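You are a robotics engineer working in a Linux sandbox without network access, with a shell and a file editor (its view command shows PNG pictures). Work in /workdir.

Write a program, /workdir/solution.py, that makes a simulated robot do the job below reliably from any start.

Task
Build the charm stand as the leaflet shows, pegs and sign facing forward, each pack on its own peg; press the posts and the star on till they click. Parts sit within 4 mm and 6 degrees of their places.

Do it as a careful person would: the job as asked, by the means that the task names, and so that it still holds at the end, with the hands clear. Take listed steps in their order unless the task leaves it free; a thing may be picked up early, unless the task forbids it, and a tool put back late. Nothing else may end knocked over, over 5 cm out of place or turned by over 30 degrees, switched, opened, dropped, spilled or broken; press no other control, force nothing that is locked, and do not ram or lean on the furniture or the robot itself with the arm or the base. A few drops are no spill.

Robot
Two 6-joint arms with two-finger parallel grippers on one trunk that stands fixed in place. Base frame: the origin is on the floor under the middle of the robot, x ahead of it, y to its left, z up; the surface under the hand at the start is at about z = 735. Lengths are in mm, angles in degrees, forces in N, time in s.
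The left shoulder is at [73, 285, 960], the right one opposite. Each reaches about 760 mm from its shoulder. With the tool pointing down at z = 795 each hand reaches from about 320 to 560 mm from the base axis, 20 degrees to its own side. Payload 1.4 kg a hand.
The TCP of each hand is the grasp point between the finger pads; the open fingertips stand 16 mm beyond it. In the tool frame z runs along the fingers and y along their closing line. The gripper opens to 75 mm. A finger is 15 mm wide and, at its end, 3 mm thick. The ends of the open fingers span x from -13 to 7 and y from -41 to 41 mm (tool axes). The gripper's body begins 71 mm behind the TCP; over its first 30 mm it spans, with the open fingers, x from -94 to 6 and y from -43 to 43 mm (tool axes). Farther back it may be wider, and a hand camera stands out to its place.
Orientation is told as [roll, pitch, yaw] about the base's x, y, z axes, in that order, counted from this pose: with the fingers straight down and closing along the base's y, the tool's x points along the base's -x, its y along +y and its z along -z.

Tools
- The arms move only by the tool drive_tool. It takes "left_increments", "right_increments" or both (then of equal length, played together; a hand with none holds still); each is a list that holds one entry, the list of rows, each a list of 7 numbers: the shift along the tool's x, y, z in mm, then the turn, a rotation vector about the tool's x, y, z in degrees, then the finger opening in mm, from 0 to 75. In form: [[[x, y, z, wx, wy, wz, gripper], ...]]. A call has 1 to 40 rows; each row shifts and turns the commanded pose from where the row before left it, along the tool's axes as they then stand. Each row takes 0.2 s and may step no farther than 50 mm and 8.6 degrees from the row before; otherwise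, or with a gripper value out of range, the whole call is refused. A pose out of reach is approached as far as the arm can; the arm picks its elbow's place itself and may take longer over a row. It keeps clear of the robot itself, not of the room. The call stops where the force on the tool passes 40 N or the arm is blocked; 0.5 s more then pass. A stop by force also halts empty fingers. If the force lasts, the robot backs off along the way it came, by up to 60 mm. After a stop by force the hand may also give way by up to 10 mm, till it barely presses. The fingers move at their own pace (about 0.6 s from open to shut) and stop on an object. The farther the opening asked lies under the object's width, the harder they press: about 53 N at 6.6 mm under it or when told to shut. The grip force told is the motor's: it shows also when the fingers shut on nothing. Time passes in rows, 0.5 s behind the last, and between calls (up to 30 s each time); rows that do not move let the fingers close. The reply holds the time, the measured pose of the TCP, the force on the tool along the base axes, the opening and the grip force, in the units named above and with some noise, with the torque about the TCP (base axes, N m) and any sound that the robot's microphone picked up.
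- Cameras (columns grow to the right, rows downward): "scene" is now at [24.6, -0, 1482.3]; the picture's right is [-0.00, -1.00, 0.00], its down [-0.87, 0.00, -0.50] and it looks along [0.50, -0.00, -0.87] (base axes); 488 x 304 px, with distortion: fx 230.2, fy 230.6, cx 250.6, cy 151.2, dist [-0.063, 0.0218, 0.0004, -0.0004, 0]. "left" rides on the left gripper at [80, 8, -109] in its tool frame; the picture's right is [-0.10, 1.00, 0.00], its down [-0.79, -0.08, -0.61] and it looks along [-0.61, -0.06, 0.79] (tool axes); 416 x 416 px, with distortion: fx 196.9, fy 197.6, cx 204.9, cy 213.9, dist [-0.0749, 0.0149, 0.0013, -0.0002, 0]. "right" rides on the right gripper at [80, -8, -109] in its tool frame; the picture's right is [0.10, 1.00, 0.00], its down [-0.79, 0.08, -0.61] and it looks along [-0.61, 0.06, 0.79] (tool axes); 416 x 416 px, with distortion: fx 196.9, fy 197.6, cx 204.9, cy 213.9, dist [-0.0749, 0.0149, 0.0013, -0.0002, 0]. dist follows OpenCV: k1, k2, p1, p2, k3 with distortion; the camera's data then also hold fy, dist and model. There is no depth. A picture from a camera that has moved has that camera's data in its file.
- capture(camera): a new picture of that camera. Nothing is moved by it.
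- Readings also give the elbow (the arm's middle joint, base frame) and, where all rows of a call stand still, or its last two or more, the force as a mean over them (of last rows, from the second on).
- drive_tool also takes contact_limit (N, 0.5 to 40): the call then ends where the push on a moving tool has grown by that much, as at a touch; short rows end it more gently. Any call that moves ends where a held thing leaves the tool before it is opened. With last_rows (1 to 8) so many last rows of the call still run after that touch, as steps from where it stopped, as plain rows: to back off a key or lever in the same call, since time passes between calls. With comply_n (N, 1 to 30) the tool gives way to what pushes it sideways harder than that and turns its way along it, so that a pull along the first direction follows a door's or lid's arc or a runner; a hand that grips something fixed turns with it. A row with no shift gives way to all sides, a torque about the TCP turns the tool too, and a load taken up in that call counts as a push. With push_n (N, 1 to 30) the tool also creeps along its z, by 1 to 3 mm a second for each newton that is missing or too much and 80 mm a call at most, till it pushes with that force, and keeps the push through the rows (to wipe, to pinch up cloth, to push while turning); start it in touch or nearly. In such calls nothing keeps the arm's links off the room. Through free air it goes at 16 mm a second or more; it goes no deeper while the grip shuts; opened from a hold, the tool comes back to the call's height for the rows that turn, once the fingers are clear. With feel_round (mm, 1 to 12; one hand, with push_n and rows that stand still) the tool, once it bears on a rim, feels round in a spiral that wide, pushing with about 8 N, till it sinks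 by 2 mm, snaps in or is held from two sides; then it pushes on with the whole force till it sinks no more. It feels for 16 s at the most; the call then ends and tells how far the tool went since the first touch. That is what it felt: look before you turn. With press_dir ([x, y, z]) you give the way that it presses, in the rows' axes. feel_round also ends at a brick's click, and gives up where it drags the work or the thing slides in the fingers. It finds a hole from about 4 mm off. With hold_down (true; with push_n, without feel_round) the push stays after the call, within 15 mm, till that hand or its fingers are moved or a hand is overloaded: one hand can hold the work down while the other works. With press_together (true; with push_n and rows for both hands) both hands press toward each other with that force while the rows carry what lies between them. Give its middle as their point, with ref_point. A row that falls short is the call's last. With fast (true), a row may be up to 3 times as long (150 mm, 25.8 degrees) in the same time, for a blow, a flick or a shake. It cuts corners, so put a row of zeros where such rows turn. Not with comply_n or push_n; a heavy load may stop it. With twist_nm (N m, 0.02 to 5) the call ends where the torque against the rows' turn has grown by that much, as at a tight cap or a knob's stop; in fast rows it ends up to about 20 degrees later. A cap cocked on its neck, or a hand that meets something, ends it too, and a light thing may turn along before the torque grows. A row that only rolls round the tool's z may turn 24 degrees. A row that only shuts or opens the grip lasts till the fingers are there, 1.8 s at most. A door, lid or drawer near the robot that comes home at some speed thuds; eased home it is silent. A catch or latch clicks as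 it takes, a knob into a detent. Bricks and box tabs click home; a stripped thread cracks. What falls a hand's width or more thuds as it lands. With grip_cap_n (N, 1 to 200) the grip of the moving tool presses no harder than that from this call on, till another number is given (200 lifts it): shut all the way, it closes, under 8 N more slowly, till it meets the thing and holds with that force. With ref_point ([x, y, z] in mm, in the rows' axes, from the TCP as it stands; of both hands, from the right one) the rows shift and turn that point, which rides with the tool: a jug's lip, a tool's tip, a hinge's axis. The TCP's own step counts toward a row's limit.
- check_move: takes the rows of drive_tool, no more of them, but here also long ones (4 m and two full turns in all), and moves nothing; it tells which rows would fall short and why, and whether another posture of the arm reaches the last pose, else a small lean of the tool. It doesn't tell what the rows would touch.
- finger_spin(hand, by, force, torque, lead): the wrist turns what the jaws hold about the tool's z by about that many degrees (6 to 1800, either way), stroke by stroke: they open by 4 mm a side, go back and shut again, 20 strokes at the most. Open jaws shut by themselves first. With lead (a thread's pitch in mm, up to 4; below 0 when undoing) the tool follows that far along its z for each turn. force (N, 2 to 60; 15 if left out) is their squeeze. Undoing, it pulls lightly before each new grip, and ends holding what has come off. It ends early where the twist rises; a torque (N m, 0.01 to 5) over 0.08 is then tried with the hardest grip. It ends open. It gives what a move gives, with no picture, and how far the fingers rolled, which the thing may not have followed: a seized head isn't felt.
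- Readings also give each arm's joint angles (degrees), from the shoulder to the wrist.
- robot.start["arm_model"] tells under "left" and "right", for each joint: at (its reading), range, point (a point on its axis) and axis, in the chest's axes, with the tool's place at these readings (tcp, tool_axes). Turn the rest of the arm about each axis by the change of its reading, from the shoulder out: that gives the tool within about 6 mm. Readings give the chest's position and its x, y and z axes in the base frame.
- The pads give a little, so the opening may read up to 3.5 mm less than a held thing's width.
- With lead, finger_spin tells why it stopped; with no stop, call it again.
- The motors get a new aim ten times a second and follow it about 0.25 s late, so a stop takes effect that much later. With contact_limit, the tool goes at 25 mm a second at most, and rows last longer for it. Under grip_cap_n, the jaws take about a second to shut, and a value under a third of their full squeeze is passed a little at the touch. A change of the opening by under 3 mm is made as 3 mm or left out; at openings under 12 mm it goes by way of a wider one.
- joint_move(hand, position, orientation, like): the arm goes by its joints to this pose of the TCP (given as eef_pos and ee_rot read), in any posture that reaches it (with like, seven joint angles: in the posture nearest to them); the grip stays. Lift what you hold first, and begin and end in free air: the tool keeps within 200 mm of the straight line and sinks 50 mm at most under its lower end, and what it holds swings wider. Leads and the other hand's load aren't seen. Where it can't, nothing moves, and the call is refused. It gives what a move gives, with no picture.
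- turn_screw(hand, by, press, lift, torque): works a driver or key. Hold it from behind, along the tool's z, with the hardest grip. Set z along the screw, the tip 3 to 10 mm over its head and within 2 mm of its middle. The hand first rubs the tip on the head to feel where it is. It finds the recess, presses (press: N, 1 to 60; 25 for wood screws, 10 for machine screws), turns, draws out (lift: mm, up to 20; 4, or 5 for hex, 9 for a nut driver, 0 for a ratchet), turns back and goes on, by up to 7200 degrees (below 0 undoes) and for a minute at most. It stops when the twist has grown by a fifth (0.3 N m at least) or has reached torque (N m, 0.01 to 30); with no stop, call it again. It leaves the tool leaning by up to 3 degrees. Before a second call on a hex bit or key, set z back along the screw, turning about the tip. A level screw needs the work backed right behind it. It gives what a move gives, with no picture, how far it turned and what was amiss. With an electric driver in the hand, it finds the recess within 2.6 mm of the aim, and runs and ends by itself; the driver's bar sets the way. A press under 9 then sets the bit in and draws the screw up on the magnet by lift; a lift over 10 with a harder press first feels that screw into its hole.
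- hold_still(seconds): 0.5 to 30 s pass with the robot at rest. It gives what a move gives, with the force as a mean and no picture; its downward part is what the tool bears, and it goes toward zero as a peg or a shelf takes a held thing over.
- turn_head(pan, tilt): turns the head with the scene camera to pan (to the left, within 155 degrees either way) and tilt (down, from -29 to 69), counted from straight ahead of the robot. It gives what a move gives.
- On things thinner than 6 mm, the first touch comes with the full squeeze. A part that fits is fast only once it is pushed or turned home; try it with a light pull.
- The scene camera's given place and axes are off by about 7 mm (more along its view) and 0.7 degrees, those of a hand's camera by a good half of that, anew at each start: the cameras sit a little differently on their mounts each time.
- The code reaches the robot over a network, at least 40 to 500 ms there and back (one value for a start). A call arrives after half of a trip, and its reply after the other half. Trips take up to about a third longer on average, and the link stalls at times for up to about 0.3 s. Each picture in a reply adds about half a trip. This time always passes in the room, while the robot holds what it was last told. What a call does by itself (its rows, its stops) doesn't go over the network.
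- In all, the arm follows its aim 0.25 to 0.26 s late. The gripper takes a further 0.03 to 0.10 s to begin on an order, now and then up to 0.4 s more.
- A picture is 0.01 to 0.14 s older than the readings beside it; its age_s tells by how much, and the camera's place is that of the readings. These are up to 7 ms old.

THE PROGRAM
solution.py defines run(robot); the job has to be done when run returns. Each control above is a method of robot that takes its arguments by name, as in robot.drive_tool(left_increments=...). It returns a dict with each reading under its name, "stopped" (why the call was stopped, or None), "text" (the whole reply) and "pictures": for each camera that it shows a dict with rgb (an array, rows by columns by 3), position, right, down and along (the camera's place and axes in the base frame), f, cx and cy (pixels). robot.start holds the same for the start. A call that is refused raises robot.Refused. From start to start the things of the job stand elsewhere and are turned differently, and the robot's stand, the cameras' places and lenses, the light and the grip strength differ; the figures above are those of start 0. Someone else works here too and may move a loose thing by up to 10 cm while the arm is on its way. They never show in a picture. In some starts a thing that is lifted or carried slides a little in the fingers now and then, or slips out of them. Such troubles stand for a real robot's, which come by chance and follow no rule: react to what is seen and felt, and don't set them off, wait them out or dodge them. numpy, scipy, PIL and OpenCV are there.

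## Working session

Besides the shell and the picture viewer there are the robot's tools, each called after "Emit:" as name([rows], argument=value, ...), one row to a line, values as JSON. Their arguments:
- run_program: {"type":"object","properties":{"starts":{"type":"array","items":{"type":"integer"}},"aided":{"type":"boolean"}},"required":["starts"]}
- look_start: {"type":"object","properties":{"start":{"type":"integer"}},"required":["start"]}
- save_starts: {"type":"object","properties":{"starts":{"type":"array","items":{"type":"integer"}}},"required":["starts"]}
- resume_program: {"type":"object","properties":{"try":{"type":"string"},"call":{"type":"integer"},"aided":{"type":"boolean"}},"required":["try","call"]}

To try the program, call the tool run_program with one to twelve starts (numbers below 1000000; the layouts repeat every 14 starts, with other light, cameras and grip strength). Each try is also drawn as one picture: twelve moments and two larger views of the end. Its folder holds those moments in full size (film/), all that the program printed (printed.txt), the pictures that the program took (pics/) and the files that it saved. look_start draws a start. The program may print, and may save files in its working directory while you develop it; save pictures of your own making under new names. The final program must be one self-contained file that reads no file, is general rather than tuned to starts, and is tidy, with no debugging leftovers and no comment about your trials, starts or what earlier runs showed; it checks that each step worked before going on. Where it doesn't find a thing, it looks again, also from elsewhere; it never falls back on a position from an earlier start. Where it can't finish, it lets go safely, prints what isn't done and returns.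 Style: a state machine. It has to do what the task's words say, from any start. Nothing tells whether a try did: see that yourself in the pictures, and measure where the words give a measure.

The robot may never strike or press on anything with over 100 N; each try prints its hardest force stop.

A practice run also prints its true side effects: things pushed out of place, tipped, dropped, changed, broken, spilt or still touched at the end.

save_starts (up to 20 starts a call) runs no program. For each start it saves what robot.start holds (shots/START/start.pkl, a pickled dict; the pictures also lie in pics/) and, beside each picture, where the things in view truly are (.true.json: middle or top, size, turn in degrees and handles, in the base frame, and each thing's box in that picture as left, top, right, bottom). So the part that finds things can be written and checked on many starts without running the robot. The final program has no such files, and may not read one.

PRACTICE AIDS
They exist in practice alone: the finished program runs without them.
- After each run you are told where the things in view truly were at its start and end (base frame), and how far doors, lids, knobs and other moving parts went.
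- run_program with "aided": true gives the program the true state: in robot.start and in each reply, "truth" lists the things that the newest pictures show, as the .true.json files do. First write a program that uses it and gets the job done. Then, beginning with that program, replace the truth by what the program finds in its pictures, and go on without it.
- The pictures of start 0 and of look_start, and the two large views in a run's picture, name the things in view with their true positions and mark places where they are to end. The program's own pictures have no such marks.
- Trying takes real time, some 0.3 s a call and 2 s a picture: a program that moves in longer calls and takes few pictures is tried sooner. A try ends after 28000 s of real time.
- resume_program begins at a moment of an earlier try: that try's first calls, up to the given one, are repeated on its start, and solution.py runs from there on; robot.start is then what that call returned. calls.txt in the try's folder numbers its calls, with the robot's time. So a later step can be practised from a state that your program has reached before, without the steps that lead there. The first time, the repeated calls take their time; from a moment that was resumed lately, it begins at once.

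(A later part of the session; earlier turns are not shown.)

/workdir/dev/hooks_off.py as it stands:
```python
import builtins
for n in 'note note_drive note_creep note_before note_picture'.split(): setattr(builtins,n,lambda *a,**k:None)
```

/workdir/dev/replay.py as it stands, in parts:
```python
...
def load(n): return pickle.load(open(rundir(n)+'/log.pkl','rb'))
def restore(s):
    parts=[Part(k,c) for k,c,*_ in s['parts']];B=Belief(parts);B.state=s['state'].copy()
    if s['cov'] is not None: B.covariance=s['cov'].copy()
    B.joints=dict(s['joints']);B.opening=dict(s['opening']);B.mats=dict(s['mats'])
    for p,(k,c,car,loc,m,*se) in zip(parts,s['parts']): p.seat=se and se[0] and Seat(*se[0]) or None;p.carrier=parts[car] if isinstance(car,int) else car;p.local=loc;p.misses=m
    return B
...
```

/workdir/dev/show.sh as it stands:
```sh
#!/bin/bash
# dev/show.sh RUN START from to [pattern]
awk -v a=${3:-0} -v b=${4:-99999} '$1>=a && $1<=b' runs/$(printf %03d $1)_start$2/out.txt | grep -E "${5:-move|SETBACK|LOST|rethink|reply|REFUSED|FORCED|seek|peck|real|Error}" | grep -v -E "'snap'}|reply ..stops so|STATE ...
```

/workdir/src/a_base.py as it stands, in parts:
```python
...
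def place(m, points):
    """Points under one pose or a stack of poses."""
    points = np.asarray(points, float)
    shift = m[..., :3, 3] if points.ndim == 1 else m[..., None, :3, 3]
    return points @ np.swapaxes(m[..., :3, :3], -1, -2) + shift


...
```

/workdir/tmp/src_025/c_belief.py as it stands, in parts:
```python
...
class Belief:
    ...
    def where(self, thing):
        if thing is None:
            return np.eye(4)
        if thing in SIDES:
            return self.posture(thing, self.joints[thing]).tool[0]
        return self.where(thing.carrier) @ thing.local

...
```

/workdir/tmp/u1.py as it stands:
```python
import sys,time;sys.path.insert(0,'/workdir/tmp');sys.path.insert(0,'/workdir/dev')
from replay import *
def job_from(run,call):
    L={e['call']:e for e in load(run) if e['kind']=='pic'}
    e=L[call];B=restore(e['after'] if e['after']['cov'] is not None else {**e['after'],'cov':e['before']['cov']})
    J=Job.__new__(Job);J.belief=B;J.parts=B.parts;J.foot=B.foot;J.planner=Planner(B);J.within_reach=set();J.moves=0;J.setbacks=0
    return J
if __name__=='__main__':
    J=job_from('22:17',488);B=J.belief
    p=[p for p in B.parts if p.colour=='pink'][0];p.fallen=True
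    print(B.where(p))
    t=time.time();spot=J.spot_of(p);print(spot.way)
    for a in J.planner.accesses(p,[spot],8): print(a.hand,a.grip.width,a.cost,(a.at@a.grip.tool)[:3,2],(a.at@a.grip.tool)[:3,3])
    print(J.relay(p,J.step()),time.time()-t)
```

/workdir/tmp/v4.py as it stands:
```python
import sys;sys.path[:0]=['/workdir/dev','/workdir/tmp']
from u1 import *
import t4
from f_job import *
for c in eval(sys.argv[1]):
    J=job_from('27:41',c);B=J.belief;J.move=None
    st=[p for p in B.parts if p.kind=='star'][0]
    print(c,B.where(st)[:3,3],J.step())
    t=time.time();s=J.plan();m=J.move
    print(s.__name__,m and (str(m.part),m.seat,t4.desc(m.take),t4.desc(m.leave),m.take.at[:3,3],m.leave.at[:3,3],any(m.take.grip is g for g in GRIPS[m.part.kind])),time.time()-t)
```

```bash
cd /workdir && python3 tmp/v4.py "[185,218]"; W=150 dev/show.sh 27 41 24 180 "move|pic|seek|LOST|jump|peck|line_up|press|reply|STATE" | cut -c1-130 | head -90
```

```text
185 [ 744. -111.  735.] 0
reach ('post', Seat(kind='post', colour='wood', tier=0, y=-112.0), 'r w22 p22 y-5 c0.1', 'r w22 p22 y90 c0.2', array([ 506., -226.,  735.]), array([ 521., -111.,  753.]), True) 1.2539515495300293
218 [ 745. -110.  735.] 1
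reach ('rail', Seat(kind='rail', colour='white', tier=0, y=0), 'l w22 p29 y-90 c0.0', 'l w22 p29 y-89 c0.3', array([380., 200., 735.]), array([520.,   1., 818.]), True) 0.8151047229766846
24 pic scene *foot:93/100/100
24 STATE plan
24 move post post0@112 <R w22 at[583 -276 779] p44 y72 c0.7> <R w22 at[513 112 796] p44 y0 c2.5>
24 STATE reach
26 pic R *foot:87/98/86 *post:79/100/100
28 jump rail [3.7 -6.8 -0.5] [-0 -0.1 1.1] 0.69 0.72
28 pic R *foot:81/100/63 *post:89/100/100
28 STATE grasp
33 STATE carry
35 pic R *foot:92/100/47 *post:88/100/74
37 pic R *foot:91/100/48 *post:88/99/74
37 STATE fit_on
45 pic R *foot:91/100/48 *post:88/99/74
45 line_up [1 -0.1 0.6] [0.3 0.2 -0.3]
66 pic R *foot:92/100/45 *post:87/100/74
66 line_up [0.1 -1.4 -2.1] [1 -0.5 -0.8]
81 pic R *foot:91/100/47 *post:88/99/74
81 line_up [0.1 1.5 2.1] [0.2 0.3 -0.2]
84 pic R *foot:93/100/45 *post:88/100/74
84 line_up [-0.4 0.5 -0.8] [0.2 0.2 -0.2]
87 peck 0 -2.16 3.60 [0.3 0.7 11.8]
101 pic R *foot:92/100/47 *post:88/99/74
101 line_up [-0.7 0.3 0.4] [0.2 0.1 0 ]
106 pic R *foot:94/100/46 *post:88/99/74
106 line_up [-0.3 -0 -0.2] [0.3 0.1 0.1]
108 peck 1 -1.31 3.80 [-0.5 0.2 12.7]
119 pic R *foot:91/100/48 *post:88/99/75
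119 line_up [0.7 1.1 1.4] [0.5 0.3 0.1]
126 pic R *foot:93/100/46 *post:86/99/76
126 line_up [-0 -0.1 -0.3] [0.5 0.2 0.2]
127 peck 2 -0.67 4.10 [-0.4 -0.6 13.3]
139 pic R *foot:92/100/47 *post:87/99/75
139 line_up [1 0.8 1.6] [0.8 0.3 0.3]
144 pic R *foot:91/100/47 *post:86/99/75
144 line_up [0.2 0.1 0.1] [0.7 0.2 0.3]
145 peck 3 0.45 7.30 [0.7 0.4 14.4]
158 pic R *foot:93/100/46 *post:87/99/75
158 line_up [-0.4 0.4 0.2] [0 0.2 -0.1]
161 peck 4 -4.53 -0.10 [-1 1 9.5]
161 STATE press_on
167 press 8 [517.4 112.4 752.7] 8.50
168 press 12 [515.8 110.6 750.2] 13.20
170 STATE let_go
172 STATE check
173 pic R *foot:96/100/47
173 STATE choose
174 jump rail [0.7 -4.8 -0 ] [-0 0 0.4] 0.71 0.75
174 pic scene red:29/0/71! pink:29/94/33! post:18/0/38!
174 seek red pack None None
174 LOST red pack
174 STATE search
176 pic scene *foot:90/100/100
178 pic R foot:94/100/82
180 pic R foot:90/100/73
180 STATE plan
180 move star None <R w32.4 at[690 -77 761] p45 y18 c3.6> <R w32.4 at[596 -274 761] p45 y39 c1.0>
180 STATE reach
```

```bash
cd /workdir && W=150 dev/show.sh 27 32 0 900 "move|SETBACK|LOST|inspect|reply|rethink|peck|started"; python3 - <<'E'
import sys;sys.path.insert(0,'/workdir/dev')
from replay import *
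L=load('27:32')
for e in L:
    if e['kind']=='pic' and 630<e['call']<830 and e['truth'] and e['camera']=='right':
        t={x['name']:x for x in e['truth']}
        B=restore(e['after']);st=[p for p in B.parts if p.kind=='star'][0];sg=[p for p in B.parts if p.kind=='sign'][0]
        if 'star topper' in t and 'header sign' in t and st.local is not None:
            d=np.array(t['star topper']['centre'])-t['header sign']['centre']
            print(e['call'],e['camera'],d,t['star topper']['yaw'],t['star topper']['tilt'],'est',(place(B.where(st),(0,0,19))-place(B.where(sg),(0,0,22))).round(1))
E
```

```text
24 move post post0@112 <R w22 at[436 -294 780] p29 y-35 c0.2> <R w22 at[455 109 798] p30 y90 c0.9>
53 peck 0 -3.90 0.30 [0.5 0.6 10.1]
66 move post post0@-112 <R w22 at[561 -285 781] p22 y-7 c0.1> <R w22 at[456 -114 798] p22 y90 c0.2>
94 peck 0 -3.63 0.20 [0.4 -0.1 10.4]
108 move rail rail0@0 <L w22 at[524 300 755] p29 y-96 c0.0> <L w22 at[456 -26 839] p29 y-89 c0.4>
140 peck 0 -5.26 0.40 [0.6 -0.1 22.7 1.3 -0.1 22.8]
141 started [0.4 -0.1 22.6 0.8 -0.1 23 ]
151 move blue pack pack0@-66 <R w40 at[541 -382 758] p44 y3 c0.3> <R w40 at[420 -65 793] p45 y0 c0.3>
180 move red pack pack0@66 <R w40 at[575 -199 779] p29 y-1 c3.9> <R w40 at[417 68 814] p29 y0 c2.0>
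230 move yellow pack None <R w18 at[476 -179 769] p22 y87 c1.1> <R w18 at[461 -272 769] p22 y30 c1.1>
251 move yellow pack pack0@0 <R w40 at[465 -266 759] p37 y-61 c0.1> <R w40 at[420 1 793] p37 y0 c2.1>
276 move post post1@112 <R w22 at[543 -195 779] p37 y96 c0.4> <R w22 at[455 108 877] p37 y90 c1.4>
302 peck 0 -4.05 -0.40 [0.5 0.5 9.9]
318 move post post1@-112 <R w22 at[604 -152 780] p22 y0 c0.1> <R w22 at[456 -115 878] p22 y90 c0.2>
346 peck 0 -5.09 -0.30 [-0 0.3 8.9]
360 move rail rail1@0 <L w22 at[422 379 755] p22 y-95 c1.5> <L w22 at[456 38 919] p22 y-90 c0.5>
366 move rail rail1@0 <L w22 at[341 365 755] p29 y-74 c0.0> <L w22 at[456 39 919] p29 y-90 c0.3>
398 peck 0 -4.41 -1.10 [0 -0.7 23.7 -0.2 -0.7 23.5]
399 started [-0.2 -0.7 23.8 0.2 -0.7 22.9]
409 move green pack pack1@-66 <R w40 at[333 -314 759] p37 y38 c0.1> <R w40 at[421 -65 874] p37 y0 c0.9>
438 move purple pack pack1@0 <R w40 at[381 -199 769] p37 y19 c0.6> <R w40 at[420 1 884] p37 y0 c1.7>
476 move pink pack None <R w18 at[283 -243 769] p22 y75 c1.1> <R w18 at[326 -227 769] p22 y30 c1.1>
480 LOST pink pack
480 SETBACK the pink pack does not lie as it seemed
485 inspect pink pack ([283.5 -238 768.3] [-0 -0 1]) 1.00 (0.89 0.97 1.00)
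487 inspect pink pack ([283.7 -238.3 767.7] [-0 -0 1]) 1.78 (0.89 0.97 1.00) (0.74 1.00 1.00)
487 move pink pack None <R w18 at[282 -243 769] p22 y74 c1.1> <R w18 at[326 -227 769] p22 y30 c1.1>
509 move pink pack pack1@66 <R w40 at[329 -219 759] p37 y-60 c0.1> <R w40 at[420 67 874] p37 y0 c2.1>
534 move sign sign1@0 <L w5.4 at[588 238 788] p52 y26 c3.1> <L w5.4 at[448 -2 966] p52 y30 c4.7>
546 reply {'stopped': 'stopped in row 7 (L hand): the held thing L the tool; ', 'heard': 'thud'}
546 SETBACK the L arm was stopped: stopped in row 7 (L hand): the held thing L the tool; 
546 LOST sign
552 inspect sign ([557.2 236.2 744.6] [-1 0 -0]) 1.00 (0.98 1.00 1.00)
554 inspect sign ([557.6 237.3 744.1] [-1 0 -0]) 1.94 (0.98 1.00 1.00) (0.95 1.00 0.94)
554 move sign None <L w5.4 at[528 245 754] p52 y-12 c5.0> <L w5.4 at[568 265 788] p-37 y100 c5.0>
578 move sign sign1@0 <L w20 at[567 254 759] p29 y10 c0.0> <L w20 at[455 7 937] p29 y-89 c2.6>
609 peck 0 -4.86 0.60 [0.9 -0.4 8.3 1.1 -0.4 9.9]
610 started [-0 1.1 8.1 0.9 1.1 10 ]
618 move star star1@0 <R w8 at[579 -6 767] p30 y63 c2.1> <R w8 at[456 -4 982] p29 y90 c2.0>
668 peck 0 1.21 3.30 [0.6 0.8 9.2]
697 peck 1 0.50 7.40 [0 0.6 8.5]
723 peck 2 0.41 8.30 [0.8 0.7 8.4]
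777 peck 3 1.59 4.30 [2.5 2.2 9.6]
793 SETBACK the R arm does not get to its place
796 rethink star star1@0 <R w8 at[456 -4 984] p27 y89 c2.4>
836 peck 0 -4.97 -0.10 [0.8 0.9 3 ]
634 right [ 81. -26. -13.] -117.0 1 est [ 80.8 -27.1 -12.1]
636 right [ 0. -2. 56.] -92.0 1 est [-0.  -5.2 57.9]
650 right [ 2.  5. 41.] -91.0 1 est [ 1.5  2.1 43.4]
662 right [ 1.  4. 44.] -91.0 0 est [ 1.1  2.4 44.7]
666 right [-1.  2. 43.] -91.0 0 est [-0.7  0.7 43.6]
678 right [ 0.  1. 41.] -92.0 0 est [-0.5 -0.8 42.2]
688 right [ 2.  3. 43.] -92.0 0 est [ 1.3  1.1 43.8]
694 right [ 0.  2. 43.] -92.0 0 est [-0.5  0.  44.6]
710 right [ 1.  2. 41.] -92.0 1 est [ 0.9  0.  43. ]
716 right [ 1.  2. 43.] -92.0 1 est [ 0.6  0.1 44.4]
720 right [ 0.  2. 42.] -92.0 1 est [-0.2 -0.3 43.7]
739 right [ 2.  4. 42.] -92.0 1 est [ 1.7  1.8 43.2]
743 right [ 1.  3. 42.] -92.0 1 est [ 0.7  1.1 43.7]
757 right [ 1.  4. 42.] -92.0 1 est [ 1.5  1.4 43.6]
775 right [ 1.  3. 42.] -92.0 1 est [ 0.8  1.1 43.4]
796 right [ 0.  1. 51.] -92.0 1 est [-0.3 -0.7 52.1]
799 right [ 2.  2. 61.] -92.0 1 est [ 1.3  0.7 60.9]
810 right [ 2.  1. 42.] -92.0 1 est [ 1.7 -0.8 43.2]
814 right [ 1.  1. 44.] -92.0 1 est [ 0.6 -0.6 44.3]
824 right [ 1.  2. 43.] -92.0 1 est [ 0.5  0.3 43.7]
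```

```bash
cd /workdir && wc -l src/*.py && cp -r src tmp/src_027b && cat src/a_base.py
```

```text
   368 src/a_base.py
   292 src/b_vision.py
   465 src/c_belief.py
   189 src/d_motion.py
   387 src/e_plan.py
   843 src/f_job.py
  2544 total
"""Builds the charm stand: posts, rails, packs, sign and star, in the leaflet's order.

A Kalman filter holds the errors of the arms and cameras and the pose of every part. It is fed by
fitting the parts' edges to each picture. Grips and paths are planned against that belief, and a
state machine takes each part through pick, seat and check.

Lengths are in mm and angles in degrees; a twist is a shift and a rotation vector in radians.
A part's frame has its origin under its middle, x to its back, y to the robot's left and z up.
"""
import itertools
from collections import Counter, namedtuple

import cv2
import numpy as np
from scipy.linalg import block_diag
from scipy.spatial import ConvexHull
from scipy.spatial.transform import Rotation

TABLE = 735.0
DEG = np.pi / 180
X, Y, Z = np.eye(3)


# ---------------------------------------------------------------- geometry

def pose(shift=(0, 0, 0), turn=(0, 0, 0)):
    """Pose from a shift and a rotation vector in degrees."""
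    m = np.eye(4)
    m[:3, :3] = cv2.Rodrigues(np.asarray(turn, float) * DEG)[0]
    m[:3, 3] = shift
    return m


def frame(x, y, z, origin=(0, 0, 0)):
    m = np.eye(4)
    m[:3] = np.array([x, y, z, origin], float).T
    return m


def inv(m):
    return np.linalg.inv(m)


def place(m, points):
    """Points under one pose or a stack of poses."""
    points = np.asarray(points, float)
    shift = m[..., :3, 3] if points.ndim == 1 else m[..., None, :3, 3]
    return points @ np.swapaxes(m[..., :3, :3], -1, -2) + shift


def unit(v):
    return v / np.maximum(np.linalg.norm(v, axis=-1, keepdims=True), 1e-9)


def twisted(m, twist):
    return m @ pose(twist[:3], twist[3:] / DEG)


def twist_between(a, b):
    d = inv(a) @ b
    return np.r_[d[:3, 3], Rotation.from_matrix(d[:3, :3]).as_rotvec()]


def apart(a, b):
    """Distance and angle between two poses."""
    twist = twist_between(a, b)
    return np.linalg.norm(twist[:3]), np.linalg.norm(twist[3:]) / DEG


def line(a, b, step=10.0):
    """Poses on the straight way from a to b, both included."""
    twist = twist_between(a, b)
    count = int(max(np.linalg.norm(twist[:3]), 150 * np.linalg.norm(twist[3:])) / step) + 2
    return np.array([twisted(a, twist * t) for t in np.linspace(0, 1, count)])


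def adjoint(m):
    r = m[:3, :3]
    return np.block([[r, np.cross(m[:3, 3], r.T).T], [np.zeros((3, 3)), r]])


def spread(shift, turn):
    """Covariance of a twist from its standard deviations in mm and degrees."""
    return np.diag(np.r_[np.ones(3) * shift, np.ones(3) * turn * DEG] ** 2)


def yaw_of(m):
    return np.arctan2(m[1, 0] - m[0, 1], m[0, 0] + m[1, 1]) / DEG


def turns_about(axis, angles):
    return Rotation.from_rotvec(np.outer(angles, axis) * DEG).as_matrix()


# ---------------------------------------------------------------- arm kinematics

SIDES = {'left': 1, 'right': -1}
JOINT_LOW = np.array([-148, -88, 14, -88, 2, -118.0])
JOINT_HIGH = np.array([173, 118, 175, 88, 178, 118.0])
JOINT_ZERO = np.array([0, 0, 90, 0, 90, 0.0])
LINK_MASSES = [(1.24, (80, 0, 1092)), (0.85, (200, 0, 1278)), (0.46, (385, 0, 1290)),
               (0.35, (410, 0, 1288)), (0.65, (485, 0, 1280))]
FINGERS_DOWN = frame(-X, Y, -Z)

Posture = namedtuple('Posture', 'tool points axes weight')


def other_hand(hand):
    return 'right' if hand == 'left' else 'left'


def refined(waypoints):
    """The same way through the joints' space, in steps of two degrees at the most."""
    return np.vstack([waypoints[:1]] + [np.linspace(a, b, int(abs(b - a).max() / 2) + 2)[1:]
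                                        for a, b in zip(waypoints, waypoints[1:])])


def forward(hand, joints):
    """Tool pose, joint axes and gravity torques (N m) for rows of joint angles."""
    side = SIDES[hand]
    joints = np.atleast_2d(joints)
    across = 300 * side * Y
    pivots = np.array([(60, 0, 919), (80, 0, 960), (80, 0, 1224), (325, 0, 1284), (399, 0, 1284),
                       (434, 0, 1284)]) + across
    link = np.tile(np.eye(4), (len(joints), 1, 1))
    points, axes, links = [], [], []
    for pivot, axis, angles in zip(pivots, (-side * Z, Y, Y, Y, side * Z, -side * X), (joints - JOINT_ZERO).T):
        points.append(place(link, pivot))
        axes.append(link[:, :3, :3] @ axis)
        step = np.tile(np.eye(4), (len(joints), 1, 1))
        step[:, :3, :3] = turns_about(axis, angles)
        step[:, :3, 3] = pivot - step[:, :3, :3] @ pivot
        link = link @ step
        links.append(link)
    points, axes = np.stack(points, 1), np.stack(axes, 1)
    weight = np.zeros((len(joints), 6))
    for i, (mass, centre) in enumerate(LINK_MASSES, 2):
        lever = place(links[i - 1], centre + across)[:, None] - points[:, :i]
        weight[:, :i] += (np.cross(lever, -9.81e-3 * mass * Z) * axes[:, :i]).sum(2)
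    return Posture(link @ frame(-Z, Y, X, np.array([565.3, 0, 1240]) + across), points, axes, weight)


def inverse(hand, tools):
    """Joint angles for a stack of tool poses; the elbow is straight where a pose is out of reach."""
    side = SIDES[hand]
    tools = np.reshape(tools, (-1, 4, 4))
    x, z = tools[:, :3, 0], tools[:, :3, 2]
    wrist = tools[:, :3, 3] - 166.3 * z - 44 * x - (60, 300 * side, 960)
    azimuth = np.arctan2(wrist[:, 1], wrist[:, 0])
    out = np.c_[np.cos(azimuth), np.sin(azimuth), 0 * azimuth]
    left = np.cross(Z, out)
    swing = np.arcsin(np.clip((z * left).sum(1), -1, 1))
    pitch = np.arctan2(-z[:, 2], (z * out).sum(1))
    under = -out * np.sin(pitch)[:, None] - Z * np.cos(pitch)[:, None]
    roll = np.arctan2((x * np.cross(z, under)).sum(1), (x * under).sum(1))
    ahead = np.hypot(wrist[:, 0], wrist[:, 1]) - 20 - 74 * np.cos(pitch)
    above = wrist[:, 2] + 74 * np.sin(pitch)
    upper, fore = 264.0, np.hypot(245, 60)
    bend = np.arccos(np.clip((ahead ** 2 + above ** 2 - upper ** 2 - fore ** 2) / (2 * upper * fore), -1, 1))
    shoulder = np.arctan2(ahead, above) - np.arctan2(fore * np.sin(bend), upper + fore * np.cos(bend))
    elbow = bend + np.arctan2(60, 245)
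    flex = (pitch - shoulder - elbow + 1.5 * np.pi) % (2 * np.pi) - np.pi
    return np.c_[-side * azimuth, shoulder, elbow, flex, np.pi / 2 + side * swing, -side * roll] / DEG


def joint_room(joints):
    """Degrees left to the nearest joint limit; a nearly straight elbow counts as one."""
    room = np.minimum(joints - JOINT_LOW, JOINT_HIGH - joints)
    room[..., 2] = np.minimum(room[..., 2], (joints[..., 2] - JOINT_LOW[2] - 8) / 2)
    return room.min(-1)


# ---------------------------------------------------------------- bodies

FRONT = frame(-Y, Z, -X)
MOST_PLANES = 14


def rectangle(a, b, x=0.0, y=0.0):
    return np.array([(-a, -b), (a, -b), (a, b), (-a, b)]) / 2 + (x, y)


def circle(radius, count=12):
    angles = np.arange(count) * 2 * np.pi / count
    return np.c_[np.cos(angles), np.sin(angles)] * radius * 1.017


def at_height(outline, z):
    return np.c_[outline, np.full(len(outline), z)]


class Body:
    """Convex pieces, with the edges and the spots of colour that a camera can find on them."""

    def __init__(self):
        self.pieces, self.corners, self.rims, self.edges, self.spots = [], [], [], [], []

    def edge(self, a, b, normal, other_normal, rounded=False):
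        self.edges.append(np.r_[a, b, normal, other_normal, rounded])

    def loft(self, low, high):
        """A convex piece between two outlines with as many corners each."""
        corners = np.r_[low, high]
        planes = np.unique(ConvexHull(corners).equations.round(4), axis=0)
        self.pieces.append(np.resize(planes, (MOST_PLANES, 4)))
        self.corners.append(corners)
        for a, b in zip(np.r_[low, high, low], np.r_[np.roll(low, 1, 0), np.roll(high, 1, 0), high]):
            self.rims.append(np.linspace(a, b, int(np.linalg.norm(b - a) / 6) + 2))
        return self

    def block(self, outline, low, high, where=np.eye(4)):
        return self.loft(place(where, at_height(outline, low)), place(where, at_height(outline, high)))

    def prism(self, outline, low, high, where=np.eye(4), rounded=False, based=True, cuts=None):
        """A piece whose edges show; `based` tells whether those round its base do, and `cuts` are its convex parts."""
        outline = np.array(outline, float)
        sides = np.roll(outline, -1, 0) - outline
        normals = unit(at_height(sides[:, ::-1] * (1, -1), 0)) @ where[:3, :3].T
        bottom, top = place(where, at_height(outline, low)), place(where, at_height(outline, high))
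        for i, normal in enumerate(normals):
            j = (i + 1) % len(outline)
            if based:
                self.edge(bottom[i], bottom[j], normal, -where[:3, 2])
            self.edge(top[i], top[j], normal, where[:3, 2])
            self.edge(bottom[i], top[i], normal, normals[i - 1], rounded)
        for corners in cuts or [range(len(outline))]:
            self.block(outline[list(corners)], low, high, where)
        return self

    def outline(self, outline, where):
        """The border of a label or a hole in a face."""
        corners = place(where, at_height(outline, 0))
        for a, b in zip(corners, np.roll(corners, 1, 0)):
            self.edge(a, b, where[:3, 2], where[:3, 2])
        return self

    def colour(self, xs, ys, zs):
        """A grid of points inside the body that show its colour from any side."""
        self.spots += list(itertools.product(xs, ys, zs))
        return self

    def done(self):
        self.pieces, self.edges, self.spots = np.array(self.pieces), np.array(self.edges), np.array(self.spots, float)
        self.rims = np.unique(np.vstack(self.rims).round(2), axis=0)
        self.centre = (self.rims.min(0) + self.rims.max(0)) / 2
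        points = np.random.default_rng(0).uniform(self.rims.min(0), self.rims.max(0), (400, 3))
        self.filling = points[self.distance(points) < 0][:50]
        self.radius = np.linalg.norm(self.rims - self.centre, axis=1).max()
        return self

    def resting(self, turn):
        """The pose in which it lies on a level top when turned over like that."""
        return pose(-place(pose(turn=turn), self.rims)[:, 2].min() * Z, turn)

    def distance(self, points):
        """How far points in the body's frame lie outside it (at least)."""
        return (np.tensordot(points, self.pieces[..., :3], (-1, -1)) + self.pieces[..., 3]).max(-1).min(-1)


def joined(members):
    """One body from bodies and their poses; the first gives the spots."""
    whole = Body()
    for body, at in members:
        whole.pieces += list(body.pieces @ inv(at))
        whole.corners += [place(at, corners) for corners in body.corners]
        whole.rims.append(place(at, body.rims))
        a, b, normal, other_normal, rounded = np.split(body.edges, [3, 6, 9, 12], 1)
        whole.edges += list(np.c_[place(at, a), place(at, b), normal @ at[:3, :3].T, other_normal @ at[:3, :3].T, rounded])
    whole.spots = list(place(members[0][1], members[0][0].spots))
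    return whole.done()


FOOT_TOP, STUD_BACK, STUD_APART = 18.0, 22.0, 112.0
POST_SHOULDER, POST_TOP, RAIL_TOP, SIGN_TOP = 66.0, 94.0, 14.0, 36.0
PEG_APART, PEG_HEIGHT, PEG_TIP, PEG_RADIUS = 66.0, 9.0, -53.0, 2.3
HOLE_TOP = 61.2


def foot_body():
    body = Body().prism(rectangle(98.7, 259), 0, 17.3).colour((-35, 0, 35), np.linspace(-115, 115, 7), [12])
    for side in (-1, 1):
        body.prism(rectangle(10, 10, STUD_BACK, side * STUD_APART), 17.3, 30.8)
    return body.done()


def post_body():
    body = Body().prism(rectangle(21.8, 21.8), 0, 65.8).prism(rectangle(10, 10), 65.8, 92.5)
    return body.colour((-5, 5), (-5, 5), (8, 24, 42, 58)).colour([0], [0], (74, 86)).done()


def rail_body():
    body = Body().prism(rectangle(22, 250), 0, RAIL_TOP).colour((-3, 3), np.linspace(-94, 94, 9), [10])
    for side in (-1, 1):
        body.outline(rectangle(11.4, 11.4, 0, side * STUD_APART), pose(RAIL_TOP * Z))
        body.outline(rectangle(11.4, 11.4, 0, side * STUD_APART), pose(turn=180 * X))
    for y in (-PEG_APART, 0, PEG_APART):
        body.prism(circle(PEG_RADIUS), 11, -PEG_TIP, pose((0, y, PEG_HEIGHT)) @ FRONT, rounded=True, based=False)
    return body.done()


def sign_body():
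    body = Body().prism(rectangle(20, 250), 0, SIGN_TOP).prism(circle(2.7), SIGN_TOP, 43.7, rounded=True)
    return body.colour([0], np.linspace(-115, 115, 9), (6, 31)).done()


def pack_body():
    tab = [(-20, 42), (20, 42), (20, 61), (15, 66), (-15, 66), (-20, 61)]
    hole = [(-5.7, 48), (5.7, 48), (8.7, 52.5), (0, HOLE_TOP), (-8.7, 52.5)]
    body = Body().prism(rectangle(18, 40), 0, 42).prism(tab, -1.3, 1.3, FRONT)
    for face in (np.eye(4), pose(turn=180 * Z)):
        body.outline(rectangle(34, 34, 0, 21.2), face @ pose(-9 * X) @ FRONT).outline(hole, face @ pose(-1.3 * X) @ FRONT)
    return body.colour([0], (-14, 14), (46, 53, 60)).colour((-5, 5), (-12, 0, 12), [41]).colour([0], [0], [21]).done()


def star_body():
    angles = np.pi / 2 + np.arange(10) * np.pi / 5
    star = np.c_[np.cos(angles), np.sin(angles)] * np.tile([17, 9.2], 5)[:, None] + (0, 21.5)
    points = [(tip - 5, tip - 1, tip, tip + 1) for tip in range(0, 10, 2)]
    body = Body().prism(circle(10), 0, 11.7, rounded=True).prism(star, -4, 4, FRONT, cuts=points)
    return body.colour([0], (-6, 0, 6), (5, 16, 24)).colour([0], [0], [31]).done()


def leaflet_body():
    sheet = pose(turn=27 * Y) @ FRONT
    body = Body().outline(rectangle(420, 297, 0, 148.5), sheet)
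    body.block([(0, 0), (193, 0), (135, 264.6)], -210, 210, frame(X, Z, -Y))
    body.spots = list(place(sheet, [(u, v, 0) for u in np.linspace(-195, 195, 7) for v in np.linspace(15, 280, 6)]))
    return body.done()


BODIES = {'foot': foot_body(), 'post': post_body(), 'rail': rail_body(), 'sign': sign_body(),
          'pack': pack_body(), 'star': star_body(), 'leaflet': leaflet_body()}
TOPPLES = {'post': [90 * Y], 'pack': [90 * Y, 90 * X], 'rail': [180 * X, 90 * Y], 'sign': [90 * Y, -90 * Y],
           'star': [103 * Y, 77 * X, 90 * Y]}
PLATFORM = Body().block(rectangle(120, 880, 108), TABLE, 852).done()
TRUNKS = {hand: Body().block(rectangle(136, 896, 108), TABLE, 860).block(circle(70) + (60, 300 * side), 860, 1080).done()
          for hand, side in SIDES.items()}  # what the robot keeps a hand out of, going by its readings

CAMERA_MOUNTS = {'left': pose((80.4, 7.8, -109.3), (-28.45, -31.39, 91.76)),
                 'right': pose((80.3, -7.8, -109.6), (-30.56, -27.74, 81.1))}
FINGER_OUTLINES = [[(6.4, 2.6, 16.0), (6.6, 7.4, -12.3), (6.8, 23.7, -51.8)],
                   [(-3.8, -0.05, 16.1), (-17.2, -0.2, 0.4), (-62.3, 3.1, -48.0)]]
FINGER_SECTIONS = [(16, -3.8, 2.6), (-12.3, -29, 7.4), (-52, -66, 24), (-71, -90, 28)]
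GRIPPERS = {}


def gripper_body(hand, opening):
    """Fingers, housing, wrist and camera in the tool's frame."""
    key = hand, round(opening)
    if key not in GRIPPERS:
        body = Body()
        for side in (-1, 1):
            def outward(points):
                return (np.array(points, float) + key[1] / 2 * Y) * (1, side, 1)

            sections = [outward([(6.5, 0, z), (6.5, thick, z), (back, thick, z), (back, 0, z)])
                        for z, back, thick in FINGER_SECTIONS]
            for low, high in zip(sections, sections[1:]):
                body.loft(low, high)
            for outline in map(outward, FINGER_OUTLINES):
                for a, b in zip(outline, outline[1:]):
                    body.edge(a + 0.1 * (b - a), b - 0.1 * (b - a), X, -X)
        body.block(rectangle(101, 88, -44), -103, -69)
        body.block(circle(36, 8) - (44, 0), -225, -103)
        body.block(rectangle(26, 26), -24, -0.5, CAMERA_MOUNTS[hand])
        body.block(rectangle(100, 20, 35, 4 * SIDES[hand]), -130, -110)
        GRIPPERS[key] = body.done()
    return GRIPPERS[key]
```

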